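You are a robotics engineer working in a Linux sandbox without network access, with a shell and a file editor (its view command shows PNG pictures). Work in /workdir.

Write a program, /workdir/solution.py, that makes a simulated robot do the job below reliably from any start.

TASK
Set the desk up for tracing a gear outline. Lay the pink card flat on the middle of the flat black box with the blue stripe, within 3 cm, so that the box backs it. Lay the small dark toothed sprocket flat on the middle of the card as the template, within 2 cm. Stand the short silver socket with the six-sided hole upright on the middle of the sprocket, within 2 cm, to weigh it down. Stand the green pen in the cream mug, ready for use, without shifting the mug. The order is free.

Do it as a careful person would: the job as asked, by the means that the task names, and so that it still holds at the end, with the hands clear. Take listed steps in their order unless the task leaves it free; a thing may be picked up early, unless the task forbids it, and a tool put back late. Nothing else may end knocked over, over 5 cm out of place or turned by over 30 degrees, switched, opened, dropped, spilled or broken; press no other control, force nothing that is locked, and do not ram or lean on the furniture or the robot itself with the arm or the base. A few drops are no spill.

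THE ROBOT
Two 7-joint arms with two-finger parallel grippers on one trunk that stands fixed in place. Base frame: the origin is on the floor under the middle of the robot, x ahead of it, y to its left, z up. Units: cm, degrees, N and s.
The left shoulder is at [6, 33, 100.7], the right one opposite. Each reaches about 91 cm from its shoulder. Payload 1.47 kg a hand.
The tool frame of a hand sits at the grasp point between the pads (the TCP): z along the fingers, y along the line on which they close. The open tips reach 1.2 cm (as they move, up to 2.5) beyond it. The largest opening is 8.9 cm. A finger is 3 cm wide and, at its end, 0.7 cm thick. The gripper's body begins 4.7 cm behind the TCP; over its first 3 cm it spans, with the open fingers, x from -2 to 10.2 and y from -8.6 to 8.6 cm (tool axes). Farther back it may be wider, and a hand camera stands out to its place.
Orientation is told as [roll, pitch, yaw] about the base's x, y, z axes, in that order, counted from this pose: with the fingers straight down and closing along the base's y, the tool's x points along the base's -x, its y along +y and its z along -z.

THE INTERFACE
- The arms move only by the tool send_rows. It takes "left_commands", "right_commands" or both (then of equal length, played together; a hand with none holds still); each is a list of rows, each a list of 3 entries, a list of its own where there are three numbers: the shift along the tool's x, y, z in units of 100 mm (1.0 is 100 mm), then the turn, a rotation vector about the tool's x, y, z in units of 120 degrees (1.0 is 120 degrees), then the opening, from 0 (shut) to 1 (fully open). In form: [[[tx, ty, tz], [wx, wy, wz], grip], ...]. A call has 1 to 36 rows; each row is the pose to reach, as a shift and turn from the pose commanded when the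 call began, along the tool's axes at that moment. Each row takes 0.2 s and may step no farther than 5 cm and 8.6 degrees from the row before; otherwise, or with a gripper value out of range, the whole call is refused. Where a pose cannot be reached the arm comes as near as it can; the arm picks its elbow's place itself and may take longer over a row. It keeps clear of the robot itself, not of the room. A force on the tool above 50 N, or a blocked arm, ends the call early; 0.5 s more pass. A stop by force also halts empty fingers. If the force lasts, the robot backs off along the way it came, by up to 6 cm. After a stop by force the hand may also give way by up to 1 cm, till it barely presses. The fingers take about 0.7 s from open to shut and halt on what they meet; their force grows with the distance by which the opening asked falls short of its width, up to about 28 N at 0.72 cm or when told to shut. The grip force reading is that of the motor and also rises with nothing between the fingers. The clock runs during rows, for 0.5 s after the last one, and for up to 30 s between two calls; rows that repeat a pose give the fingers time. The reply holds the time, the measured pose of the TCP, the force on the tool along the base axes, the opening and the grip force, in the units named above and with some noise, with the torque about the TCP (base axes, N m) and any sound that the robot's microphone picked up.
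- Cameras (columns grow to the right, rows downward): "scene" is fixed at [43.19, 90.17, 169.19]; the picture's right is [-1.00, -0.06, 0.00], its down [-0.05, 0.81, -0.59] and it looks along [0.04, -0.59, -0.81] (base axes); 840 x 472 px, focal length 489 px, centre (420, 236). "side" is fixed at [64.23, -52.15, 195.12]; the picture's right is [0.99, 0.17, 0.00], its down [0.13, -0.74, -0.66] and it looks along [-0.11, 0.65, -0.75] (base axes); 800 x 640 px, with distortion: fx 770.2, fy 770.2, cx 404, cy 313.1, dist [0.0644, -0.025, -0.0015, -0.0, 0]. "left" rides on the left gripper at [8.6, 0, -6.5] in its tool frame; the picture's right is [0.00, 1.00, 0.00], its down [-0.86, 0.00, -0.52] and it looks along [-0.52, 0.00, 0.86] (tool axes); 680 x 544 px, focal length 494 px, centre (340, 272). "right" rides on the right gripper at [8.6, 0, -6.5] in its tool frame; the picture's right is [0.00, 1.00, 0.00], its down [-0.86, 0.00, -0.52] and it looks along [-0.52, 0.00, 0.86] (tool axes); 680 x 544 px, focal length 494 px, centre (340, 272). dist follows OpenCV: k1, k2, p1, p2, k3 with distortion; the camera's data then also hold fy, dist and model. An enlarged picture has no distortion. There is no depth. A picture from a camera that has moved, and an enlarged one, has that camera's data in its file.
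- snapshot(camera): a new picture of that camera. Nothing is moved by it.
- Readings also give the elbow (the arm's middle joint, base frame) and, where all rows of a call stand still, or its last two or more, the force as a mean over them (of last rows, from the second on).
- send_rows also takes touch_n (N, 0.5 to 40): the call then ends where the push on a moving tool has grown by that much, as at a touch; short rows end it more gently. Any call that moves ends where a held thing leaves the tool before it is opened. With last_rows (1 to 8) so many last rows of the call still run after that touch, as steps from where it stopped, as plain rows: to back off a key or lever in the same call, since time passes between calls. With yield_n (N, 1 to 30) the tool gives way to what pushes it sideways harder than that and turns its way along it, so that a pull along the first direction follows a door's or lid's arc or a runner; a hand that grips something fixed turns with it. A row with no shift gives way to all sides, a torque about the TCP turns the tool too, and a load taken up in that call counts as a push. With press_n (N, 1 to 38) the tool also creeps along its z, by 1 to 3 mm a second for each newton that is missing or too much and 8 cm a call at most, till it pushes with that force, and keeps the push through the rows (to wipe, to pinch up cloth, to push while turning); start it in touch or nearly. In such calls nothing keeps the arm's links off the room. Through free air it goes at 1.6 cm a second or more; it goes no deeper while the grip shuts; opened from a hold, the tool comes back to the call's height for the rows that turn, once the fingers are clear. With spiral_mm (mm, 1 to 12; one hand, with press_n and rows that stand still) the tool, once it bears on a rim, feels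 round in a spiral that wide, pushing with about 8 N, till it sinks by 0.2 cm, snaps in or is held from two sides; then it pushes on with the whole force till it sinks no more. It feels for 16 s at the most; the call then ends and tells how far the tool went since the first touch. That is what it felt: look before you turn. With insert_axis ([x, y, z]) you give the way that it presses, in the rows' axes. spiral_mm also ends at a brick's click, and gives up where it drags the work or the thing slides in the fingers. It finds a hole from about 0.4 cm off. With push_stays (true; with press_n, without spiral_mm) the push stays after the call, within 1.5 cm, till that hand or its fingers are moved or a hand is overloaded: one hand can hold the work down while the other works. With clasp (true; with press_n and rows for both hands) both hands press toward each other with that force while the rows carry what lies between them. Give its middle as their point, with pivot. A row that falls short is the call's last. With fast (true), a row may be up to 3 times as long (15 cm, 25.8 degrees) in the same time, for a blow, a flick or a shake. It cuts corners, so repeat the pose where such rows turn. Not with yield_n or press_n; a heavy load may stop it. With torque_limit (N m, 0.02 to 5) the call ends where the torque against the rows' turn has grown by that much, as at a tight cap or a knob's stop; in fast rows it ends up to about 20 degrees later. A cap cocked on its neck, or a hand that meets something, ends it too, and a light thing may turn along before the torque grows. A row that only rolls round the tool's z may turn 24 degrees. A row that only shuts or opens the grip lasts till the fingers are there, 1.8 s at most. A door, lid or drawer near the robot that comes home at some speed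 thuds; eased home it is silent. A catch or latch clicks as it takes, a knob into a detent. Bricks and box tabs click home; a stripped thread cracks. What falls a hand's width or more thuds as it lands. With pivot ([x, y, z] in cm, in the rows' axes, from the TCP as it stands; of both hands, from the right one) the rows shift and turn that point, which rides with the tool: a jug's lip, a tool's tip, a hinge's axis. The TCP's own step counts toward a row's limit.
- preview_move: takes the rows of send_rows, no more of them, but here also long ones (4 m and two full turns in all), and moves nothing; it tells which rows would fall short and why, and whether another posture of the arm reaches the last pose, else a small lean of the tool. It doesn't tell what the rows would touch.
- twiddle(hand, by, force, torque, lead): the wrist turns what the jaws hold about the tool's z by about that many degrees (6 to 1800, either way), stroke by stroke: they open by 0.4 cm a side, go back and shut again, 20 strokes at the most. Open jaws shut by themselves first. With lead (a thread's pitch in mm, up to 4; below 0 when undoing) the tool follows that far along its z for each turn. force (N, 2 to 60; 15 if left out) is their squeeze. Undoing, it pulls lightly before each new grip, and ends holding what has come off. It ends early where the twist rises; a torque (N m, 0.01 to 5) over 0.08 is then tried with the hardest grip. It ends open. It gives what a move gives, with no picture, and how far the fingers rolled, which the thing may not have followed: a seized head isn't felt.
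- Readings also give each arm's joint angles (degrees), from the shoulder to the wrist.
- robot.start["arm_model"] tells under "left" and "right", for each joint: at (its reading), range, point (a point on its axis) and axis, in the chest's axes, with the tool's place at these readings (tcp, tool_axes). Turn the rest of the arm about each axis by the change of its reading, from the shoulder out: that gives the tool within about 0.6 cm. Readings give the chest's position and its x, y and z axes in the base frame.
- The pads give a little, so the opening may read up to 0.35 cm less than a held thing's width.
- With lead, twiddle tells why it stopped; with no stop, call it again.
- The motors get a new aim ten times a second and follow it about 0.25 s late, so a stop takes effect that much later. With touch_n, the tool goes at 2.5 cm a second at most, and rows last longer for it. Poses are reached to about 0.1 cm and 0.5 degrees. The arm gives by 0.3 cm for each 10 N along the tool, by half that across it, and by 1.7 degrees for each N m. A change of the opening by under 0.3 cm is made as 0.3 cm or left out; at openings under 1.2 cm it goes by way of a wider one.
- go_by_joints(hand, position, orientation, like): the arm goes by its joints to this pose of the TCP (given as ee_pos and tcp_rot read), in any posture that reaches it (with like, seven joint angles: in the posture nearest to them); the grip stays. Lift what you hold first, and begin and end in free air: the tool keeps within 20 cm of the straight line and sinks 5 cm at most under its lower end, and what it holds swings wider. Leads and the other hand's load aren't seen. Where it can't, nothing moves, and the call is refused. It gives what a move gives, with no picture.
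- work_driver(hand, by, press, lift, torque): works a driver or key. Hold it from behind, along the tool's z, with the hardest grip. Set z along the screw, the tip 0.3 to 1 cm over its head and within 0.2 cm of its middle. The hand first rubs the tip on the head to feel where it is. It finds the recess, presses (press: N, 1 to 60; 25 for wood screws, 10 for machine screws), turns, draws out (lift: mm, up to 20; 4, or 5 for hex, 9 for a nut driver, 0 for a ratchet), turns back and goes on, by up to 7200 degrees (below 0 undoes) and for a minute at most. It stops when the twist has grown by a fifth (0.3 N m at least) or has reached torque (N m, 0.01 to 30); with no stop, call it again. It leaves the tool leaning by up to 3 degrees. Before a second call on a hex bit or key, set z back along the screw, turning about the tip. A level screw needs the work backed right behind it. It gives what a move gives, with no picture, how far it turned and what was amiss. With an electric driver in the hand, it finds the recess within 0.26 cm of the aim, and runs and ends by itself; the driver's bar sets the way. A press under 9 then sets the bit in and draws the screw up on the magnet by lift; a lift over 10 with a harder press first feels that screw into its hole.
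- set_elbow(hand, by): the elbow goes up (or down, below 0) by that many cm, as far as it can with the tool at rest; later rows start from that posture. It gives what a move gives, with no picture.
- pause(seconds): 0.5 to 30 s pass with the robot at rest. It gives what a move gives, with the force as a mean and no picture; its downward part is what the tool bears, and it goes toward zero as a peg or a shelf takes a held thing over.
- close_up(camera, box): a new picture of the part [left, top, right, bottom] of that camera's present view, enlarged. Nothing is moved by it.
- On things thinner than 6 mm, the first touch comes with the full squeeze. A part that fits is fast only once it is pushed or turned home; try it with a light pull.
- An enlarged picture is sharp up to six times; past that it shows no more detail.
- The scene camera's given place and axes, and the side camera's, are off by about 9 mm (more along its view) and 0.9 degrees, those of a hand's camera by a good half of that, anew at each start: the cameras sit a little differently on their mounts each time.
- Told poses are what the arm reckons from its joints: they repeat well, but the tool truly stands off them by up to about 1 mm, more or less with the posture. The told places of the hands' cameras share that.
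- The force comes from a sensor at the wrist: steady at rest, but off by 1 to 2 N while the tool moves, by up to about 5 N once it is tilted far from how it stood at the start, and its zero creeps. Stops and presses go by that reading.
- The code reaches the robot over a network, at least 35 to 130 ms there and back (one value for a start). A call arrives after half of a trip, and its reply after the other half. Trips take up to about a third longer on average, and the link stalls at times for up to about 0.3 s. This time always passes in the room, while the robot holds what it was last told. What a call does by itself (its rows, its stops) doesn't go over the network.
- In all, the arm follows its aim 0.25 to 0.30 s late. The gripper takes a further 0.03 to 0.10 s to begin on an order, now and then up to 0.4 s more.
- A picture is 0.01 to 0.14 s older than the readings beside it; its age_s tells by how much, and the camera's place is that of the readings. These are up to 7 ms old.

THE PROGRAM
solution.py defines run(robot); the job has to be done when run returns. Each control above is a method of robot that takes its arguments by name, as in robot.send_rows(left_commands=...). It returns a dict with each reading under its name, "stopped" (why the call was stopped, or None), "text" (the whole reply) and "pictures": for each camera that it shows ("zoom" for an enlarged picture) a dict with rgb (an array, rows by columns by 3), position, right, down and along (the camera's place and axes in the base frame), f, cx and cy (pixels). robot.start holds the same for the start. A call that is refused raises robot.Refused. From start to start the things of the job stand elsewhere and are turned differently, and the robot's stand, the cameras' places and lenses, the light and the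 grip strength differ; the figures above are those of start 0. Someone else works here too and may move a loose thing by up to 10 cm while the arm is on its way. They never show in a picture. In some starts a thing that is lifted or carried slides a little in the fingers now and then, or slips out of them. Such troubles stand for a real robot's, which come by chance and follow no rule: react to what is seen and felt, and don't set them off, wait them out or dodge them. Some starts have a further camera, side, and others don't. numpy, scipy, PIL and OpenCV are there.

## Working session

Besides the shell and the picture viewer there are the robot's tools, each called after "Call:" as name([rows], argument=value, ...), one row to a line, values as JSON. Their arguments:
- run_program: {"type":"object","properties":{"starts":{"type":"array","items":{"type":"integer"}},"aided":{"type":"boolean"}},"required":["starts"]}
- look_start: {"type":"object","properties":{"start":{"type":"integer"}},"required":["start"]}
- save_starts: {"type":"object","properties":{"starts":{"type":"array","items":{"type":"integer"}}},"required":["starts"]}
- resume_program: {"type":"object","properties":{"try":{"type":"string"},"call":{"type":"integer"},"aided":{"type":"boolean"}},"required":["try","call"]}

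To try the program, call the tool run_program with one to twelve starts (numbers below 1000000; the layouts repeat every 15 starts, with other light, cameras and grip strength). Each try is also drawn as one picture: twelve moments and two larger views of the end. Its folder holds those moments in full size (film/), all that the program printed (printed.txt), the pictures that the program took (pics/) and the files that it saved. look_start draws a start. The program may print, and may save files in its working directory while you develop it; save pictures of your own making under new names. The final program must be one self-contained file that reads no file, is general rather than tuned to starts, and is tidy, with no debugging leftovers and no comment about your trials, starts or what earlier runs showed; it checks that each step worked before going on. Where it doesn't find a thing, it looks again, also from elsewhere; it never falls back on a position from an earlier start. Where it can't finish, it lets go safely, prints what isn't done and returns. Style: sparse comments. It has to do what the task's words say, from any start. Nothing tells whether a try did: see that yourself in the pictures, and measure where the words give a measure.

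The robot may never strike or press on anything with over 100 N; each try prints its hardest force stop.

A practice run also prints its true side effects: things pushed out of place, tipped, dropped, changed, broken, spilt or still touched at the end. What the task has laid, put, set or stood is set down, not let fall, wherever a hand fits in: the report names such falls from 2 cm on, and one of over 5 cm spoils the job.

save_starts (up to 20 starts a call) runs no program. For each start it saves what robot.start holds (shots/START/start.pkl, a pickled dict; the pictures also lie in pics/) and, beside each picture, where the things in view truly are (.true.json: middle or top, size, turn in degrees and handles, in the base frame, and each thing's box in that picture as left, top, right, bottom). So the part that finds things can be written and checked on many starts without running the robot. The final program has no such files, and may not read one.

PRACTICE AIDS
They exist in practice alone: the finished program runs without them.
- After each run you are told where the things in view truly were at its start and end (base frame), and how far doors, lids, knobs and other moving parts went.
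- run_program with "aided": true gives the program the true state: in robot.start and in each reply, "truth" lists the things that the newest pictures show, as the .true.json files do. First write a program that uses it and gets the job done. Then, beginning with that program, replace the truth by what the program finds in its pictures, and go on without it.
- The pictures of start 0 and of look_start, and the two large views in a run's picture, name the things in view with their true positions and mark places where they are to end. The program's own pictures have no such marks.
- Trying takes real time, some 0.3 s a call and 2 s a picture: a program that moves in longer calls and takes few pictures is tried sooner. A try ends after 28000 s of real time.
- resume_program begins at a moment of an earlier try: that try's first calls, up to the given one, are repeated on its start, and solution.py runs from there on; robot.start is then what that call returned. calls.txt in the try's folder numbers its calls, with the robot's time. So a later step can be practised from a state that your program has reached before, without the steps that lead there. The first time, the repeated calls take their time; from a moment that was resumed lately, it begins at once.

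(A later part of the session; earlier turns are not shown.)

```bash
cd /workdir && wc -l src/*.py && cat src/60_work.py
```

```text
  158 src/00_head.py
  164 src/10_model.py
  330 src/20_arm.py
  179 src/30_camera.py
  302 src/40_find.py
  155 src/50_look.py
  104 src/55_slide.py
  226 src/60_work.py
  160 src/70_flat.py
  145 src/80_job.py
 1923 total
# ---------------------------------------------------------------- picking and placing

# Width between the pads, opening on the way in, and height of the fingertips above the thing's foot.
GRIPS = {"pen": (1.1, 3.6, 0.06), "sprocket": (7.2, FULL_OPENING, 0.06), "socket": (4.2, 7.1, 0.7)}
LEANS = {"pen": (0, 10, 20), "sprocket": (0, -8, 8, -15, 15, -22), "socket": (0, -10, 10, -20, 20, -30, -40, -50)}
PEN_GRIP = 4.6


def landed(thing, grip, pose):
    """How a thing, taken in the tool pose grip, comes to rest when it is let go in the other."""
    spin = pose[1] @ grip[1].T
    foot = pose[0] + spin @ (thing.middle - grip[0]) - Z * thing.size[2] / 2
    if spin[2, 2] > 0.9:
        return replace(thing, foot=foot, yaw=thing.yaw + bearing(spin[:, 0]))
    mouth = spin @ {"socket": Z, "lying socket": along(thing.yaw), "upturned socket": -Z}[thing.kind]
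    return Thing({1: "socket", 0: "lying socket", -1: "upturned socket"}[round(mouth[2])], foot, bearing(mouth))


class Handler(Slider):
    """Takes things from above and sets them down."""

    def reach(self, arm, approaches):
        """Go to the beginning of the best of the approaches; returns its poses."""
        for approach in arm.rank(approaches):
            arm.go(approach)
            return approach.poses
        raise Setback(f"the {arm.side} arm has no way to set its load down")

    def bring(self, arm, name, approaches_to):
        """Bring the load before the named thing; returns the poses that lead on to it as it now stands."""
        for _ in range(4):
            target = self.find(name)
            poses = self.reach(arm, approaches_to(target))
            seen = self.watch(arm, name, 0.4)
            if seen and apart(seen.foot, target.foot) < 1.5:
                return [(tcp + seen.foot - target.foot, tool) for tcp, tool in poses]
        raise Setback(f"the {name} could not be kept in view")

    def grasps(self, thing, lean):
        width, opening, clearance = GRIPS[thing.name]
        if thing.name == "pen":
            holds = [(thing.place(-PEN_GRIP * X), thing.yaw)]
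        elif thing.kind == "lying socket":
            holds = [(thing.foot, thing.yaw + 180), (thing.foot, thing.yaw)]
        elif thing.name == "sprocket":
            # Two teeth face each other squarely when a tooth or a notch points along the heading.
            holds = [(thing.foot + along(heading) * 0.44 * (-1) ** k * (lean != 0), heading)
                     for k in range(26) for heading in [thing.yaw + k * 180 / 13]]
        else:
            holds = [(thing.foot, heading) for heading in np.arange(0, 360, 15.0)]
        poses = [tips_on(point + Z * clearance, heading, lean, width) for point, heading in holds]
        grasps = [Approach([backed(pose, HOVER), backed(pose, 4.0), pose], opening,
                           (thing.name, *self.beneath(thing.foot)), cost=abs(lean) / 8) for pose in poses]
        if thing.kind == "lying socket":
            # Only with the camera on the mouth's side can it be stood up at once.
            grasps[1].cost += 15
        return grasps

    def settings(self, thing, grip, foot):
        """Ways to set a thing, held in this pose, down as it stood before."""
        load, touches = held_spheres(thing, grip), (thing.name, *self.beneath(foot))
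        poses = [moved_with(grip, thing, replace(thing, foot=foot, yaw=yaw)) for yaw in np.arange(0, 360, 15.0)]
        return [Approach([backed(pose, 14.0), backed(pose, 7.0), raised(pose, 1.0), pose], GRIPS[thing.name][1],
                         touches, load) for pose in poses]

    def rollings(self, socket, grip, foot):
        """Ways to set the socket down with most of a quarter turn about the pads; it settles the rest by itself."""
        load, approaches = held_spheres(socket, grip), []
        for heading, pitch in itertools.product(range(0, 360, 15), (66, 74, 82)):
            spin = turn(Z, heading) @ turn(grip[1][:, 1], pitch)
            pose = foot + Z * 2.4 + spin @ (grip[0] - socket.middle), spin @ grip[1]
            approaches.append(Approach([backed(pose, 12.0), backed(pose, 7.0), raised(pose, 1.0), pose],
                                       GRIPS["socket"][1], ("socket", "desk"), load, (90 - pitch) / 4))
        return [] if landed(socket, grip, pose).kind == "upturned socket" else approaches

    def insertions(self, pen, grip, mug):
        """Ways to lower the pen, held in this pose, tip first into the mug."""
        load, tip = held_spheres(pen, grip), pen.place([pen.size[0] / 2, 0, 0.5])

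        def pose(tip_at, heading, slant):
            spin = turn(Z, heading + 180) @ turn(Y, 90 - slant) @ turn(Z, -pen.yaw)
            return tip_at + spin @ (grip[0] - tip), spin @ grip[1]

        approaches = []
        for heading, slant in itertools.product(range(0, 360, 15), (0, 12)):
            inside = pose(mug.foot + Z * 0.7, heading, slant)
            # Pitched down on the way, so that the fingers do not hide the mug.
            aside = pose(mug.top + Z * 3.5 - along(heading) * 17.0, heading, 44 - angle_between(grip[1], aim(pen.yaw)))
            approaches.append(Approach([aside, raised(inside, mug.size[2] + 2.0), raised(inside, 5.0), inside],
                                       GRIPS["pen"][1], ("pen", "mug", "desk"), load, (12 - slant) / 12))
        return approaches

    def plan_grasp(self, thing, sequel):
        """The arm and grasp from which one of the sequel's approaches can best follow, or None."""
        plans = []
        for lean in LEANS[thing.name]:
            if plans and min(plan[0] for plan in plans) < abs(lean) / 8 + 9:
                break
            for arm in self.arms:
                for grasp in arm.rank(self.grasps(thing, lean))[:1]:
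                    for after in arm.rank(sequel(grasp.poses[-1]), grasp.joints)[:1]:
                        plans.append((grasp.cost + after.cost, arm, grasp))
        return min(plans, key=lambda plan: plan[0])[1:] if plans else None

    def close_on(self, arm, approach, thing):
        """Grip the thing, following it if it lies a little differently; returns how it lies and the tool's pose."""
        name, (width, opening, clearance) = thing.name, GRIPS[thing.name]
        arm.go(approach)
        arm.set_opening(opening)
        pose = approach.poses[2]
        for distance in (HOVER, 4.0):
            arm.move(backed(pose, distance))
            seen = self.confirm(arm, thing, 1.5)
            if name == "sprocket":
                turned = wrap(seen.yaw - thing.yaw, 360 / 13)
            else:
                turned = 0.0 if thing.kind in ROUND else wrap(seen.yaw - thing.yaw)
            if abs(turned) > 15 or seen.kind != thing.kind:
                raise Setback(f"the {name} has turned")
            seen = replace(seen, yaw=thing.yaw + turned)
            pose, thing = moved_with(pose, thing, seen), seen
        if name == "socket":
            arm.move(backed(pose, 3.6))
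            if arm.feel(pose, 4.0, 0.5):
                raise Setback("the fingers met something on the way to the socket")
        else:
            # The fingertips advance as they shut: feel the surface, then rise by that much.
            rise = clearance + (tip_reach(width) - tip_reach(opening)) * -pose[1][2, 2]
            arm.move(raised(pose, thing.size[2] + 0.4 - rise), stride=1.5)
            if arm.feel(raised(pose, -rise - 0.6), stride=0.2):
                felt = arm.pose[0][2] + rise - pose[0][2]
                if felt > 0.4:
                    raise Setback(f"the fingers came down on the {name}")
                pose, thing = raised(pose, felt), replace(thing, foot=thing.foot + Z * felt)
            arm.move(pose)
        arm.shut()
        if abs(arm.opening - width + 0.1) > 0.5:
            arm.set_opening(opening)
            raise Setback(f"the fingers did not close on the {name}")
        return thing, pose

    def grasp(self, arm, approach, thing):
        thing, pose = self.close_on(arm, approach, thing)
        del self.things[thing.name]
        self.fallen.discard(thing.name)
        arm.take(thing, pose)
        arm.move(raised(pose, 1.0), stride=0.5)
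        arm.move(backed(raised(pose, 1.0), 6.0), stride=2.0)

    def set_down(self, arm, poses):
        thing, grip = arm.held
        hover, half_way, above, pose = poses
        arm.move(half_way, raised(pose, 4.0), stride=2.0)
        if not (arm.feel(above) or arm.feel(raised(pose, -0.8), stride=0.15)):
            raise Setback(f"nothing took the {thing.name}'s weight")
        if arm.pose[0][2] > pose[0][2] + 2.0:
            raise Setback(f"the {thing.name} met something on its way down")
        self.note(landed(thing, grip, pose))
        arm.release(GRIPS[thing.name][1])
        arm.move(above, half_way, hover, stride=2.0)
        self.watch(arm, thing.name)

    def relocate(self, thing, ways, least_distance=0.0):
        """Set the thing down in one of these ways on a free place that both hands reach; returns whether it could."""
        middle = np.array([self.room.front + 20, 0.0])
        for foot in self.free_spots(middle, (thing.name,), thing.size[0] / 2 + 3.5)[:90:6]:
            plan = apart(foot, thing.foot) >= least_distance and self.plan_grasp(thing, lambda grip: ways(thing, grip, foot))
            if plan:
                self.grasp(*plan, thing)
                self.set_down(plan[0], self.reach(plan[0], ways(*plan[0].held, foot)))
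                return True
        return False

    def set_aside(self, thing):
        if self.relocate(thing, self.settings, 6.0):
            return
        if thing.name != "pen":
            raise Setback(f"the {thing.name} is out of reach")
        self.draw_out(thing)

    def draw_out(self, pen):
        """Slide the pen along itself to where the fingers have room on both sides."""
        for distance in (4, -4, 7, -7, 11, -11, 15, -15, 20, -20, 24, -24):
            there = replace(pen, foot=pen.place(distance * X))
            on_desk = there.outline()[:, 0].min() > self.room.front and len(self.slide_route(pen, there.foot) or ()) == 1
            roomy = [replace(grasp, opening=grasp.opening + 2) for grasp in self.grasps(there, 0)]
            found = on_desk and self.best(roomy) and self.best(self.slides(pen, there.foot))
            if found:
                return self.slide(*found, pen)
        raise Setback("the pen is out of reach")

    def stand_socket(self):
        sprocket, socket = self.find("sprocket"), self.find("socket")
        if socket.kind != "socket":
            return self.relocate(socket, self.rollings) or self.set_aside(socket)
        plan = self.plan_grasp(socket, lambda grip: self.settings(socket, grip, sprocket.top))
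        if not plan:
            return self.set_aside(socket)
        arm = plan[0]
        self.grasp(*plan, socket)
        self.set_down(arm, self.bring(arm, "sprocket", lambda sprocket: self.settings(*arm.held, sprocket.top)))

    def stand_pen(self):
        pen, mug = self.find("pen"), self.find("mug")
        plan = self.plan_grasp(pen, lambda grip: self.insertions(pen, grip, mug))
        if not plan:
            return self.set_aside(pen)
        arm = plan[0]
        self.grasp(*plan, pen)
        aside, above, _, inside = self.bring(arm, "mug", lambda mug: self.insertions(*arm.held, mug))
        arm.move(above, stride=2.0)
        if arm.feel(raised(inside, 1.5), 2.5, 0.5):
            raise Setback("the pen met something on its way into the mug")
        arm.feel(raised(inside, -1.2), 1.5, 0.15)
        arm.release(3.0)
        self.room.pen_in_mug = True
        self.last_seen["pen"] = replace(pen, foot=self.things["mug"].foot)
        arm.move(raised(inside, 6.0), stride=1.0)
        arm.move(above, aside)
        self.check_pen(self.photograph(arm))

    def check_pen(self, picture):
        mug = self.sight(picture, "mug", 0.4)
        self.room.pen_in_mug = bool(mug) and green_within_rim(picture, mug) > 0.3
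```

```bash
cd /workdir && tail -60 runs/037_start114/log.txt | cut -c1-260
```

```text
>> plan_grasp Thing(kind='lying socket', foot=array([81.43,  4.95, 81.98]), yaw=55.0, score=0.9850879907608032, in_view=1.0)
<< plan_grasp 0.0s None
>> plan_grasp Thing(kind='lying socket', foot=array([81.43,  4.95, 81.98]), yaw=55.0, score=0.9850879907608032, in_view=1.0)
<< plan_grasp 0.0s None
>> plan_grasp Thing(kind='lying socket', foot=array([81.43,  4.95, 81.98]), yaw=55.0, score=0.9850879907608032, in_view=1.0)
<< plan_grasp 0.0s None
>> plan_grasp Thing(kind='lying socket', foot=array([81.43,  4.95, 81.98]), yaw=55.0, score=0.9850879907608032, in_view=1.0)
<< plan_grasp 0.0s None
>> plan_grasp Thing(kind='lying socket', foot=array([81.43,  4.95, 81.98]), yaw=55.0, score=0.9850879907608032, in_view=1.0)
<< plan_grasp 0.0s None
>> plan_grasp Thing(kind='lying socket', foot=array([81.43,  4.95, 81.98]), yaw=55.0, score=0.9850879907608032, in_view=1.0)
<< plan_grasp 0.0s None
>> plan_grasp Thing(kind='lying socket', foot=array([81.43,  4.95, 81.98]), yaw=55.0, score=0.9850879907608032, in_view=1.0)
<< plan_grasp 0.0s None
>> plan_grasp Thing(kind='lying socket', foot=array([81.43,  4.95, 81.98]), yaw=55.0, score=0.9850879907608032, in_view=1.0)
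<< plan_grasp 0.0s None
>> plan_grasp Thing(kind='lying socket', foot=array([81.43,  4.95, 81.98]), yaw=55.0, score=0.9850879907608032, in_view=1.0)
<< plan_grasp 0.0s None
<< relocate 0.1s 
>> set_aside Thing(kind='lying socket', foot=array([81.43,  4.95, 81.98]), yaw=55.0, score=0.9850879907608032, in_view=1.0)
>> relocate Thing(kind='lying socket', foot=array([81.43,  4.95, 81.98]), yaw=55.0, score=0.9850879907608032, in_view=1.0)
>> plan_grasp Thing(kind='lying socket', foot=array([81.43,  4.95, 81.98]), yaw=55.0, score=0.9850879907608032, in_view=1.0)
<< plan_grasp 0.0s None
>> plan_grasp Thing(kind='lying socket', foot=array([81.43,  4.95, 81.98]), yaw=55.0, score=0.9850879907608032, in_view=1.0)
<< plan_grasp 0.0s None
>> plan_grasp Thing(kind='lying socket', foot=array([81.43,  4.95, 81.98]), yaw=55.0, score=0.9850879907608032, in_view=1.0)
<< plan_grasp 0.0s None
>> plan_grasp Thing(kind='lying socket', foot=array([81.43,  4.95, 81.98]), yaw=55.0, score=0.9850879907608032, in_view=1.0)
<< plan_grasp 0.0s None
>> plan_grasp Thing(kind='lying socket', foot=array([81.43,  4.95, 81.98]), yaw=55.0, score=0.9850879907608032, in_view=1.0)
<< plan_grasp 0.0s None
>> plan_grasp Thing(kind='lying socket', foot=array([81.43,  4.95, 81.98]), yaw=55.0, score=0.9850879907608032, in_view=1.0)
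<< plan_grasp 0.0s None
>> plan_grasp Thing(kind='lying socket', foot=array([81.43,  4.95, 81.98]), yaw=55.0, score=0.9850879907608032, in_view=1.0)
<< plan_grasp 0.0s None
>> plan_grasp Thing(kind='lying socket', foot=array([81.43,  4.95, 81.98]), yaw=55.0, score=0.9850879907608032, in_view=1.0)
<< plan_grasp 0.0s None
>> plan_grasp Thing(kind='lying socket', foot=array([81.43,  4.95, 81.98]), yaw=55.0, score=0.9850879907608032, in_view=1.0)
<< plan_grasp 0.0s None
>> plan_grasp Thing(kind='lying socket', foot=array([81.43,  4.95, 81.98]), yaw=55.0, score=0.9850879907608032, in_view=1.0)
<< plan_grasp 0.0s None
>> plan_grasp Thing(kind='lying socket', foot=array([81.43,  4.95, 81.98]), yaw=55.0, score=0.9850879907608032, in_view=1.0)
<< plan_grasp 0.0s None
>> plan_grasp Thing(kind='lying socket', foot=array([81.43,  4.95, 81.98]), yaw=55.0, score=0.9850879907608032, in_view=1.0)
<< plan_grasp 0.0s None
>> plan_grasp Thing(kind='lying socket', foot=array([81.43,  4.95, 81.98]), yaw=55.0, score=0.9850879907608032, in_view=1.0)
<< plan_grasp 0.0s None
>> plan_grasp Thing(kind='lying socket', foot=array([81.43,  4.95, 81.98]), yaw=55.0, score=0.9850879907608032, in_view=1.0)
<< plan_grasp 0.0s None
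>> plan_grasp Thing(kind='lying socket', foot=array([81.43,  4.95, 81.98]), yaw=55.0, score=0.9850879907608032, in_view=1.0)
<< plan_grasp 0.0s None
<< relocate 0.1s 
!! set_aside the socket is out of reach
!! stand_socket the socket is out of reach
!! advance the socket is out of reach
>> recover
<< recover 0.0s 
110 t513.4 go_by right 0 {} [67.93, -11.29, 116.0] [0.8, 36.0, -167.0] F [0.1, -0.5, 1.8] op 8.88 0.2 q [24, 10, -3, 88, -6, 46, 11]  
111 t515.4 go_by right 0 {} [59.76, -31.14, 122.85] [0.9, 28.9, 177.5] F [0.2, -1.2, 1.8] op 8.88 0.1 q [5, -7, -1, 92, -4, 66, 7]  
112 t517.0 go_by right 0 {} [27.34, -45.28, 128.46] [-0.1, 15.2, 149.8] F [-0.5, -0.9, 1.0] op 8.88 0.1 q [-30, -40, 0, 100, 0, 105, 0]  
```

```bash
cd /workdir && cat src/00_head.py src/10_model.py
```

```text
"""Set a desk up for tracing a gear: card on box, sprocket on card, socket on sprocket, pen in mug.

Lengths are in cm and angles in degrees, in the robot's base frame unless said otherwise.
"""
import itertools
from collections import Counter
from dataclasses import dataclass, replace
from functools import lru_cache

import cv2
import numpy as np
from scipy import ndimage, optimize
from scipy.spatial import cKDTree
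from scipy.spatial.transform import Rotation

X, Y, Z = np.eye(3)
FINGERS_DOWN = np.diag([-1.0, 1.0, -1.0])
FULL_OPENING = 8.87
CAMERA_MOUNT = np.array([8.6, 0.0, -6.5])
CAMERA_SLANT = 31.0

# Length (along the thing's yaw), width and height. The yaw points at the pen's tip and a lying socket's mouth.
SIZES = {
    "box": (30.0, 14.0, 4.0),
    "card": (12.7, 7.6, 0.2),
    "sprocket": (7.3, 7.3, 0.6),
    "socket": (4.2, 4.2, 3.6),
    "upturned socket": (4.2, 4.2, 3.6),
    "lying socket": (3.6, 4.2, 4.2),
    "pen": (14.2, 1.0, 1.0),
    "mug": (7.8, 7.8, 9.5),
}
ROUND = ("sprocket", "socket", "upturned socket", "mug")
STACK = ("box", "card", "sprocket", "socket")
BELOW = dict(zip(STACK[1:], STACK))


class Setback(Exception):
    """A step did not work; it may be tried again."""


# ---------------------------------------------------------------- geometry

def turn(axis, degrees):
    return Rotation.from_rotvec(np.radians(degrees) * np.asarray(axis, float)).as_matrix()


def aim(heading, lean=0.0, roll=0.0):
    """Tool axes: fingers down, leaning towards the heading, the camera on the far side from it."""
    return turn(Z, heading) @ turn(Y, -lean) @ FINGERS_DOWN @ turn(Z, roll)


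def along(degrees):
    angle = np.radians(degrees)
    return np.stack([np.cos(angle), np.sin(angle), np.zeros_like(angle)], -1)


def bearing(vector):
    return float(np.degrees(np.arctan2(vector[1], vector[0])))


def wrap(degrees, period=360.0):
    return (degrees + period / 2) % period - period / 2


def norm(vectors):
    return np.linalg.norm(vectors, axis=-1)


def apart(a, b):
    return float(norm(a[:2] - b[:2]))


def angle_between(axes, other):
    return float(np.degrees(Rotation.from_matrix(axes.T @ other).magnitude()))


def backed(pose, distance):
    return pose[0] - pose[1][:, 2] * distance, pose[1]


def raised(pose, height):
    return pose[0] + Z * height, pose[1]


def between(start, end, stride, swing):
    """Poses from just after start up to end, at most stride cm and swing degrees apart."""
    (p, axes), (q, end_axes) = start, end
    spin = Rotation.from_matrix(axes.T @ end_axes).as_rotvec(degrees=True)
    count = max(1, int(np.ceil(max(norm(q - p) / stride, norm(spin) / swing))))
    return [(p + (q - p) * t, axes @ turn(spin, t)) for t in np.arange(1, count + 1) / count]


def box_distance(offsets, half):
    beyond = np.abs(offsets) - half
    return norm(np.maximum(beyond, 0)) + np.minimum(beyond.max(-1), 0)


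@dataclass
class Thing:
    kind: str
    foot: np.ndarray
    yaw: float = 0.0
    score: float = 1.0
    in_view: float = 1.0

    @property
    def name(self):
        return self.kind.split()[-1]

    @property
    def size(self):
        return np.array(SIZES[self.kind])

    @property
    def top(self):
        return self.foot + Z * self.size[2]

    @property
    def middle(self):
        return self.foot + Z * self.size[2] / 2

    def place(self, local):
        return self.foot + np.asarray(local, float) @ turn(Z, self.yaw).T

    def local(self, points):
        return (points - self.foot) @ turn(Z, self.yaw)

    def outline(self, grow=0.0, count=32):
        half = self.size[:2] / 2 + grow
        ring = along(np.arange(count) * 360.0 / count)
        if self.kind not in ROUND:
            ring /= np.abs(ring).max(1, keepdims=True)
        return self.place(ring * [*half, 0.0])

    def covers(self, points, grow=0.0):
        level = points * [1, 1, 0] + Z * self.middle[2]
        return self.distance(level) <= grow if grow >= 0 else \
            box_distance(self.local(points)[..., :2], self.size[:2] / 2) <= grow

    def distance(self, points):
        offsets, half = self.local(points) - Z * self.size[2] / 2, self.size / 2
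        if self.kind not in ROUND:
            return box_distance(offsets, half)
        return box_distance(np.stack([norm(offsets[..., :2]), offsets[..., 2]], -1), half[1:])

    def spheres(self):
        """Rows of x, y, z and radius that roughly fill the thing."""
        length, width, height = self.size
        if self.name == "socket":
            return np.array([[*self.middle, 2.3]])
        if self.name == "pen":
            points = self.place(np.outer(np.linspace(-0.47, 0.47, 7), X * length))
        else:
            points = self.outline(-height / 2, 16)
        return np.column_stack([points + Z * height / 2, np.full(len(points), height / 2)])


# ---------------------------------------------------------------- the robot's shape and kinematics

def tip_reach(opening):
    return float(np.interp(opening, [0, 1.8, 3.6, 5.3, 7.1, 8.9], [2.55, 2.58, 2.5, 2.3, 1.9, 1.27]))


def finger_spheres(opening):
    reach, pad = tip_reach(opening), opening / 2
    return np.array([[x, side * (pad + out), reach - back, radius]
                     for side in (1, -1) for x in (-1.05, 0, 1.05)
                     for out, back, radius in ((0.35, 0.45, 0.45), (0.7, 1.9, 0.65))])


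def hand_spheres(opening):
    reach, pad = tip_reach(opening), opening / 2
    elbow_y, elbow_z = (np.interp(opening, [0, 2.7, 8.9], v) for v in ([4.4, 5.5, 7.7], [-4.4, -4.8, -6.8]))
    paired = [[0, pad + 0.9, reach - 3.9, 1.3], [0, (pad + elbow_y) / 2 + 0.4, (reach + elbow_z) / 2 - 2.2, 1.0],
              [0, elbow_y, elbow_z, 1.0], [0, 2.6, -7.0, 3.0], [0, 1.8, -12.0, 3.8]]
    single = [[-4.2, 0, -9.4, 2.0], [-4.2, 0, -11.2, 2.0], [9.5, 0, -8.2, 2.2], [6.0, 0, -11.0, 1.3],
              [0, 0, -17.0, 4.6], [0, 0, -21.5, 4.3], [0, 0, -26.0, 4.3]]
    return np.vstack([paired, np.array(paired) * [1, -1, 1, 1], single])


def carried(spheres, tcp, axes):
    """Spheres given in the tool frame, placed for each of several tool poses."""
    centres = tcp[:, None] + np.einsum("nij,sj->nsi", axes, spheres[:, :3])
    return np.concatenate([centres, np.broadcast_to(spheres[:, 3:], (*centres.shape[:2], 1))], -1)


def held_spheres(thing, pose):
    spheres = thing.spheres()
    return np.column_stack([(spheres[:, :3] - pose[0]) @ pose[1], spheres[:, 3]])


def sphere_gap(a, b):
    return (norm(a[..., :, None, :3] - b[..., None, :, :3]) - a[..., :, None, 3] - b[..., None, :, 3]).min((-1, -2))


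def trunk_distance(points):
    """Distance to the plate that carries the arms and to the mast on it."""
    plate = box_distance(points - [2.0, 0.0, 37.0], np.array([15.5, 47.0, 37.0]))
    return np.minimum(plate, norm(points[..., :2] - [-10.0, 0.0]) - 3.0)


class Chain:
    def __init__(self, start, side):
        model = start["arm_model"][side]
        origin, chest = np.array(start["chest position"]), np.array(start["chest axes"])
        self.zero = np.array(model["at"])
        self.points = origin + np.array(model["point"]) @ chest
        self.axes = np.array(model["axis"]) @ chest
        self.axes /= norm(self.axes)[:, None]
        self.tcp = origin + np.array(model["tcp"]) @ chest
        self.tool = Rotation.from_matrix((np.array(model["tool_axes"]) @ chest).T).as_matrix()
        self.low, self.high = np.array(model["range"]).T + [[4.0], [-4.0]]
        # Neither stretched straight nor folded on itself.
        self.low[3], self.high[3], self.high[5] = 34.0, 166.0, 150.0
        self.shoulder = self.points[0]
        self.column = self._upright((0, 9.5), (-8, 7.0), (-15, 6.0), (-22, 6.5))
        # The robot holds the other arm further off than the column's shape requires.
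        self.berth = self._upright((9, 13.5), (0, 14.0), (-8, 12.5), (-15, 8.0), (-22, 6.5))

    def _upright(self, *rings):
        return np.array([[*self.shoulder + Z * height, radius] for height, radius in rings])

    def forward(self, joints):
        joints = np.atleast_2d(joints)
        spin, shift = np.tile(np.eye(3), (len(joints), 1, 1)), np.zeros((len(joints), 3))
        points, axes = np.empty((2, len(joints), 7, 3))
        for i, angle in enumerate(np.radians(joints - self.zero).T[:, :, None, None]):
            points[:, i], axes[:, i] = spin @ self.points[i] + shift, spin @ self.axes[i]
            cross = np.cross(np.eye(3), self.axes[i])
            spin = spin @ (np.eye(3) + np.sin(angle) * cross + (1 - np.cos(angle)) * (cross @ cross))
            shift = points[:, i] - spin @ self.points[i]
        return spin @ self.tcp + shift, spin @ self.tool, points, axes

    def solve(self, joints, tcp, tool, rounds=8):
        """Least-motion postures near the given ones that reach the poses, and which of them do."""
        joints, miss = np.array(joints, float), np.zeros(len(joints))
        live = np.arange(len(joints))
        for _ in range(rounds):
            at, facing, points, axes = self.forward(joints[live])
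            twist = Rotation.from_matrix(tool[live] @ facing.transpose(0, 2, 1), ).as_rotvec()
            error = np.hstack([tcp[live] - at, 20 * twist])
            miss[live] = norm(error)
            slopes = np.concatenate([np.cross(axes, at[:, None] - points), 20 * axes], -1)
            stiff = slopes.transpose(0, 2, 1) @ slopes + np.eye(6) * (0.5 + miss[live, None, None])
            step = np.degrees(slopes @ np.linalg.solve(stiff, error[..., None]))[..., 0]
            joints[live] += step * np.minimum(1, 25 / (np.abs(step).max(1, keepdims=True) + 1e-9))
            joints[:, 1::2] = np.clip(joints[:, 1::2], self.low[1::2], self.high[1::2])
            live = live[miss[live] > 0.03]
            if not len(live):
                break
        return joints, miss < 0.06

    def seeds(self, tcp, tool):
        """Elbow-up postures from which to search for each pose: (poses, seeds, 7)."""
        wrist = tcp - 24 * tool[:, :, 2] - self.shoulder
        swing = np.degrees(np.arctan2(wrist[:, 1], wrist[:, 0])) * self.axes[0, 2]
        far = norm(wrist[:, :2])
        seeds = []
        for swivel, roll in itertools.product((-35, 0, 35), (-80, 0, 80)):
            seed = np.zeros((len(tcp), 7))
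            seed[:, 0] = swing - swivel * self.axes[0, 2]
            seed[:, 1] = np.interp(far, [15, 70], [-15, 60]) + abs(swivel) / 2
            seed[:, 2:6] = swivel, 0, roll, 70
            seed[:, 3] = np.interp(far, [15, 70], [140, 55])
            facing, axes = self.forward(seed)[1::2]
            twist = Rotation.from_matrix(tool @ facing.transpose(0, 2, 1)).as_quat()
            seed[:, 6] = wrap(2 * np.degrees(np.arctan2((twist[:, :3] * axes[:, 6]).sum(1), twist[:, 3])))
            seeds.append(seed)
        return np.stack(seeds, 1)

    def links(self, points, axes, tcp, tool):
        """Spheres on the upper arm (4), forearm (4) and wrist (4)."""
        shoulder, upper, elbow, wrist = (points[:, i] for i in (0, 2, 3, 4))
        back = axes[:, 4] * np.sign(((elbow - wrist) * axes[:, 4]).sum(1, keepdims=True))
        centres = [shoulder + (upper - shoulder) * t for t in (0.35, 0.65, 0.95)] + [elbow]
        centres += [wrist + back * d for d in (31, 23, 16, 9)]
        centres += [wrist + axes[:, 5] * 4, wrist - axes[:, 5] * 4, wrist, (wrist + tcp - 24.7 * tool[:, :, 2]) / 2]
        radii = np.array([8.0, 6.5, 6.0, 9.0, 7.0, 5.5, 5.5, 6.5, 4.3, 4.3, 4.5, 4.5])
        centres = np.stack(centres, 1)
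        return np.concatenate([centres, np.broadcast_to(radii[:, None], (*centres.shape[:2], 1))], -1)


class Room:
    """What the arms must keep off. Until it is surveyed, all the space over a desk counts as taken."""

    def __init__(self):
        self.level, self.front, self.back, self.ends = 104.0, 22.0, 80.0, (-75.0, 68.0)
        self.heights = self.clutter = None
        self.things = {}
        self.pen_in_mug = False

    def distance(self, points, skip=()):
        x, y, z = np.moveaxis(points, -1, 0)
        gaps = [self.back - x, y - self.ends[0], self.ends[1] - y]
        # Cupboards and shelves hang on the wall above the desk.
        for depth, height in ((13.0, 121.0), (28.0, 147.0)):
            gaps.append(self._corner(self.back - depth - x, height - z))
        if "desk" not in skip:
            gaps.append(self._corner(self.front - x, z - self.level))
        if self.clutter is None:
            gaps.append(self._corner(52.0 - x, z - 116.0))
        else:
            gaps.append(self.clutter.query(points, distance_upper_bound=16.0)[0] - 0.5)
        for name, thing in self.things.items():
            if name not in skip:
                gaps.append(thing.distance(points))
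        if "mug" in self.things and "mug" not in skip:
            mug = self.things["mug"]
            gaps.append(norm(points - mug.place([5.2, 0, 5.5])) - 3.0)
            if self.pen_in_mug:
                gaps.append(norm(points - mug.top) - 7.5)
        return np.min(gaps, 0)

    @staticmethod
    def _corner(a, b):
        return np.hypot(np.maximum(a, 0), np.maximum(b, 0)) + np.minimum(np.maximum(a, b), 0)

    def gap(self, spheres, skip=()):
        return (self.distance(spheres[..., :3], skip) - spheres[..., 3]).min(-1)
```

```bash
cd /workdir && cat src/20_arm.py
```

```text
# ---------------------------------------------------------------- moving

JOINT_WEIGHTS = np.array([1.0, 1.0, 0.8, 0.8, 0.6, 0.6, 0.3])
WAYS_OUT = np.array([[0, 0, 4], [0, 0, 9], [0, 0, 18], [6, 0, 11], [14, 0, 14], [22, 0, 20]], float)


@dataclass
class Approach:
    """Tool poses from free air to where the work is done."""
    poses: list
    opening: float
    touches: tuple = ()
    load: np.ndarray = None
    cost: float = 0.0
    joints: np.ndarray = None


def span(posture, other):
    return norm((posture - other) * JOINT_WEIGHTS)


def line(start, end, step):
    return np.linspace(start, end, 2 + int(span(start, end) / step))


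def connect(ends, targets, advance):
    """Grow a tree of paths from each end until they meet; returns the joined path, or None."""
    trees = [[[end]] for end in ends]
    for count, target in enumerate(targets):
        grown = [None, None]
        for side in (count % 2, 1 - count % 2):
            nearest = trees[side][span(np.array([path[-1] for path in trees[side]]), target).argmin()]
            target = advance(nearest[-1], target)
            grown[side] = nearest + [target]
            if span(target, nearest[-1]) > 1:
                trees[side].append(grown[side])
        if span(grown[0][-1], grown[1][-1]) < 0.01:
            return grown[0] + grown[1][::-1]
    return None


def straightened(path, passable):
    steps = [posture for a, b in zip(path, path[1:]) for posture in line(a, b, 12.0)[:-1]] + [path[-1]]
    kept = [0]
    while kept[-1] < len(steps) - 1:
        here = kept[-1]
        kept.append(next((far for far in range(len(steps) - 1, here + 1, -1) if passable(steps[here], steps[far])), here + 1))
    return [steps[index] for index in kept]


class Arm:
    def __init__(self, robot, side, readings, room):
        self.robot, self.side, self.readings, self.room = robot, side, readings, room
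        self.chain = Chain(robot.start, side)
        self.sign = 1 if side == "left" else -1
        self.other = None
        self.grip = min(1.0, self.opening / FULL_OPENING)
        self.commanded = self.pose
        self.held = self.load = None
        self.held_width = 0.0
        self.shunned = []
        self.random = np.random.default_rng(0)

    @property
    def pose(self):
        facing = Rotation.from_euler("xyz", self.readings[f"{self.side}_tcp_rot"], degrees=True)
        return np.array(self.readings[f"{self.side}_ee_pos"]), facing.as_matrix() @ FINGERS_DOWN

    @property
    def joints(self):
        return np.array(self.readings[f"{self.side}_joint angles"])

    @property
    def opening(self):
        return self.readings[f"{self.side}_opening"]

    @property
    def resting(self):
        return np.array([30.0 * self.sign * self.chain.axes[0, 2], -40, 0, 100, 0, 105, 0])

    @property
    def parked(self):
        return np.abs(self.joints - self.resting).max() < 8

    def spheres(self, joints=None):
        tcp, tool, points, axes = self.chain.forward(self.joints if joints is None else joints)
        hand = np.vstack([hand_spheres(FULL_OPENING), finger_spheres(self.opening)])
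        return np.vstack([self.chain.berth, self.chain.links(points, axes, tcp, tool)[0], carried(hand, tcp, tool)[0]])

    def hand_gap(self, tcp, tool, opening, touches=(), load=None):
        tips = finger_spheres(opening) if load is None else np.vstack([finger_spheres(opening), load])
        return np.minimum(self.room.gap(carried(hand_spheres(opening), tcp, tool), touches[:1]),
                          self.room.gap(carried(tips, tcp, tool), touches) + 0.5)

    def gap(self, joints, opening, touches=(), load=None, other=None, allowance=0.0):
        """Clearance of whole postures from the room and, with an allowance added, from the robot itself."""
        tcp, tool, points, axes = self.chain.forward(joints)
        links = self.chain.links(points, axes, tcp, tool)
        hand = carried(np.vstack([hand_spheres(opening), [0, 0, 0, opening / 2 + 2]]), tcp, tool)
        whole = np.concatenate([links, hand], 1)
        own = np.min([(trunk_distance(whole[..., :3]) - whole[..., 3]).min(1),
                      sphere_gap(whole[:, 5:], self.chain.column),
                      sphere_gap(hand, links[:, :6]) + 1.0,
                      sphere_gap(whole, self.other.spheres(other)) - 1.0], 0)
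        return np.min([self.hand_gap(tcp, tool, opening, touches, load), self.room.gap(links), own + allowance], 0)

    def travel_gap(self, joints):
        return self.gap(joints, self.opening, load=self.load, allowance=2.0)

    def rank(self, approaches, near=None):
        """The approaches that this arm can follow, each with its best posture, cheapest first."""
        near = self.joints if near is None else near
        usable = []
        for one in approaches:
            tcp, tool = (np.array(part) for part in zip(*one.poses))
            reachable = norm(tcp - 24.7 * tool[:, :, 2] - self.chain.shoulder).max() < 72.5
            if reachable and self.hand_gap(tcp, tool, one.opening, one.touches, one.load).min() > 0.4:
                usable.append(one)
        if not usable:
            return []
        tcp, tool = (np.array([[pose[i] for pose in one.poses] for one in usable]) for i in (0, 1))
        seeds = self.chain.seeds(tcp[:, -1], tool[:, -1])
        seeds = np.concatenate([seeds, np.tile(near, (len(usable), 1, 1))], 1)
        owner = np.repeat(np.arange(len(usable)), seeds.shape[1])
        joints, good = self.chain.solve(seeds.reshape(-1, 7), tcp[owner, -1], tool[owner, -1], 30)
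        joints, track = wrap(joints), []
        for k in reversed(range(tcp.shape[1])):
            moved, reached = self.chain.solve(joints, tcp[owner, k], tool[owner, k], 10)
            good &= reached & (np.abs(moved - joints).max(1) < 50)
            joints = moved
            track.append(joints)
        track = np.stack(track, 1)
        margin = np.minimum(track - self.chain.low, self.chain.high - track).min(1)
        good &= margin.min(1) > 0.5
        ranked = []
        for index in np.unique(owner[good]):
            one, rows = usable[index], np.flatnonzero(good & (owner == index))
            gap = self.gap(track[rows].reshape(-1, 7), one.opening, one.touches, one.load, self.other.resting)
            gap = gap.reshape(len(rows), -1).min(1)
            elbow = self.chain.forward(joints[rows])[2][:, 3, 2] - self.chain.shoulder[2]
            cost = (one.cost + 12 * np.exp(-gap / 1.3) + 4 * np.exp(-margin[rows] / 8).sum(1)
                    + np.maximum(0, 16 - elbow) / 6 + span(joints[rows], near) / 60)
            cost += np.abs(np.diff(track[rows], axis=1) * JOINT_WEIGHTS).max(2).sum(1) / 60
            for failed in self.shunned:
                cost += 8 * (span(joints[rows], failed) < 30)
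            cost[gap < 0.4] = np.inf
            if np.isfinite(cost.min()):
                ranked.append(replace(one, cost=float(cost.min()), joints=joints[rows[cost.argmin()]]))
        return sorted(ranked, key=lambda one: one.cost)

    def route(self, goal):
        """Postures up to the goal, joined by clear straight lines in joint space."""
        ends = np.array([self.joints, goal])
        end_gaps = self.travel_gap(ends)
        end_tcps, end_tools = self.chain.forward(ends)[:2]

        def clear(joints):
            needed = np.minimum(3.0, (end_gaps - 0.4 + span(joints[:, None], ends) / 12).min(1))
            fine = self.travel_gap(joints) >= needed
            if self.load is not None:
                fine &= self.chain.forward(joints)[0][:, 0] > min(self.room.front + 4, end_tcps[:, 0].min() - 0.5)
            return fine

        def passable(a, b):
            steps = line(a, b, 1.5)
            return clear(steps[::-6]).all() and clear(steps).all()

        def advance(a, b):
            steps = line(a, b, 1.5)
            for first in range(1, len(steps), 16):
                blocked = np.flatnonzero(~clear(steps[first:first + 16]))
                if len(blocked):
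                    return steps[int(0.8 * (first + blocked[0] - 1))]
            return b

        if passable(*ends):
            return [goal]
        which, count = np.tile([0, 1], len(WAYS_OUT)), 2400
        lifted = self.chain.solve(ends[which], end_tcps[which] + np.repeat(WAYS_OUT, 2, 0), end_tools[which], 20)[0]
        a, b = (self.random.choice(lifted[which == end], count) for end in (0, 1))
        spread = np.minimum(15 + np.arange(count) / 12, 110)[:, None] * self.random.random((count, 1))
        scattered = self.random.normal(a + (b - a) * self.random.random((count, 1)), spread)
        path = connect(ends, np.clip(np.vstack([lifted, scattered]), self.chain.low, self.chain.high), advance)
        if not path:
            raise Setback(f"no clear way for the {self.side} arm")
        return straightened(straightened(path[::-1], passable)[::-1], passable)[1:]

    def travel(self, goal):
        tcp, tool = (part[0] for part in self.chain.forward(goal)[:2])
        for _ in range(6):
            if np.abs(goal - self.joints).max() < 0.5 or all(self._hop(waypoint) for waypoint in self.route(goal)):
                return
            if norm(self.pose[0] - tcp) < 0.7 and angle_between(self.pose[1], tool) < 2.0:
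                return
        raise Setback(f"the {self.side} arm did not arrive")

    def park(self):
        if not self.parked:
            self.travel(self.resting)

    def go(self, approach):
        self.other.park()
        self.shunned.append(approach.joints)
        self.travel(approach.joints)
        if len(approach.poses) > 1 and not self.can_follow(approach.poses[1:]):
            raise Setback(f"the {self.side} arm cannot go on from this posture")
        self.shunned.pop()

    def can_follow(self, poses):
        try:
            reply = self.robot.preview_move(**self._commands([(*pose, self.grip) for pose in poses]))
        except self.robot.Refused:
            return False
        return "would fall short" not in reply["text"]

    def _hop(self, goal):
        """Go in steps that are the shorter the less room there is to stray; returns whether the posture was kept."""
        start = self.joints
        postures = np.linspace(start, goal, 9)
        way, tools = self.chain.forward(postures)[:2]
        gap = self.travel_gap(postures).min()
        size = np.abs((goal - start) * JOINT_WEIGHTS).max()
        sag = min(way[0, 2], way[-1, 2]) - way[:, 2].min()
        bulge = norm(way - np.linspace(way[0], way[-1], 9)).max()
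        short = size < np.clip(10 * gap, 14, 60) and sag < 2.5 and bulge < np.clip(gap - 1.5, 0.7, 9)
        if not (short and self._by_joints(goal, way[-1], tools[-1])):
            if not short or size > 20:
                return self._hop((start + goal) / 2) and self._hop(goal)
            self.move(*zip(way[1:], tools[1:]))
        return np.abs((goal - self.joints) * JOINT_WEIGHTS).max() < 10

    def _by_joints(self, joints, tcp, tool):
        """Returns whether the robot took the move on; close to itself it only follows rows."""
        facing = Rotation.from_matrix(tool @ FINGERS_DOWN).as_euler("xyz", degrees=True)
        try:
            reply = self.robot.go_by_joints(hand=self.side, position=tcp.tolist(), orientation=facing.tolist(),
                                            like=joints.tolist())
        except self.robot.Refused:
            return False
        stopped = self._heed(reply, (tcp, tool))
        if stopped:
            raise Setback(f"the {self.side} arm was stopped: {stopped}")
        return True

    def withdraw(self):
        """Leave a tight place by the straight move that has most room."""
        pose = self.pose
        if self.travel_gap(self.joints[None])[0] > 3:
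            return

        def room_towards(end):
            tcp, tool = (np.array(part) for part in zip(*between(pose, end, 1.0, 5.0)))
            return np.minimum(self.hand_gap(tcp, tool, self.opening, load=self.load), 2.0).mean()

        ends = [backed(pose, 7.0), raised(pose, 7.0)] + [(pose[0] + 4 * way + 6 * Z, pose[1]) for way in (X, self.sign * Y)]
        ends.sort(key=room_towards, reverse=True)
        end = next((end for end in ends if room_towards(end) > room_towards(ends[0]) - 0.3 and self.can_follow([end])), None)
        stopped = end and self.play(self.rows([end], 1.5))
        if stopped:
            raise Setback(f"the {self.side} arm was stopped: {stopped}")

    def _commands(self, rows):
        origin, frame = self.commanded
        return {f"{self.side}_commands": [
            [(frame.T @ (tcp - origin) / 10).tolist(),
             (Rotation.from_matrix(frame.T @ tool).as_rotvec(degrees=True) / 120).tolist(), float(grip)]
            for tcp, tool, grip in rows]}

    def _heed(self, reply, target):
        self.readings.update(reply)
        tcp, tool = self.pose
        arrived = norm(tcp - target[0]) < 0.25 and angle_between(tool, target[1]) < 1.0
        self.commanded = target if arrived and not reply["stopped"] else (tcp, tool)
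        slipped = self.opening < max(0.55 * self.held_width, self.held_width - 0.8)
        if self.held_width and (slipped or "left the tool" in (reply["stopped"] or "")):
            self.held_width = 0.0
            raise Setback(f"the {self.held[0].name} slipped")
        return reply["stopped"]

    def play(self, rows, **options):
        """Play rows of (position, axes, grip); returns why they were stopped, if they were."""
        for first in range(0, len(rows), 36):
            batch = rows[first:first + 36]
            try:
                reply = self.robot.send_rows(**self._commands(batch), **options)
            except self.robot.Refused as refusal:
                raise Setback(f"the {self.side} arm refused a move: {refusal}")
            self.grip = batch[-1][2]
            stopped = self._heed(reply, batch[-1][:2])
            if stopped:
                return stopped
        return None

    def rows(self, poses, stride=3.0, swing=6.0, opening=None):
        steps = [step for a, b in zip([self.commanded, *poses], poses) for step in between(a, b, stride, swing)]
        last = self.grip if opening is None else min(1.0, opening / FULL_OPENING)
        return [(*step, grip) for step, grip in zip(steps, np.linspace(self.grip, last, len(steps) + 1)[1:])]

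    def move(self, *poses, stride=3.0, opening=None):
        stopped = self.play(self.rows(poses, stride, opening=opening))
        if stopped:
            raise Setback(f"the {self.side} arm was stopped: {stopped}")
        if norm(self.pose[0] - poses[-1][0]) > 0.7:
            raise Setback(f"the {self.side} arm fell short")

    def feel(self, pose, force=2.5, stride=0.4):
        """Go slowly towards the pose; returns whether something was touched on the way."""
        stopped = self.play(self.rows([pose], stride, 2.0), touch_n=force)
        if stopped and "force" not in stopped:
            raise Setback(f"the {self.side} arm was stopped: {stopped}")
        return bool(stopped)

    def set_opening(self, opening):
        grip = min(1.0, opening / FULL_OPENING)
        if abs(grip - self.grip) > 0.01:
            self.play([(*self.commanded, grip)])

    def shut(self):
        self.play([(*self.commanded, 0.0)])
        self.play([(*self.commanded, 0.0)] * 2)

    def take(self, thing, grip):
        self.held, self.load, self.held_width = (thing, grip), held_spheres(thing, grip), self.opening

    def release(self, opening, steps=6):
        self.held, self.load, self.held_width = None, None, 0.0
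        grips = np.linspace(self.opening + 0.4, opening, steps) / FULL_OPENING
        self.play([(*self.commanded, min(grip, 1.0)) for grip in grips])
```

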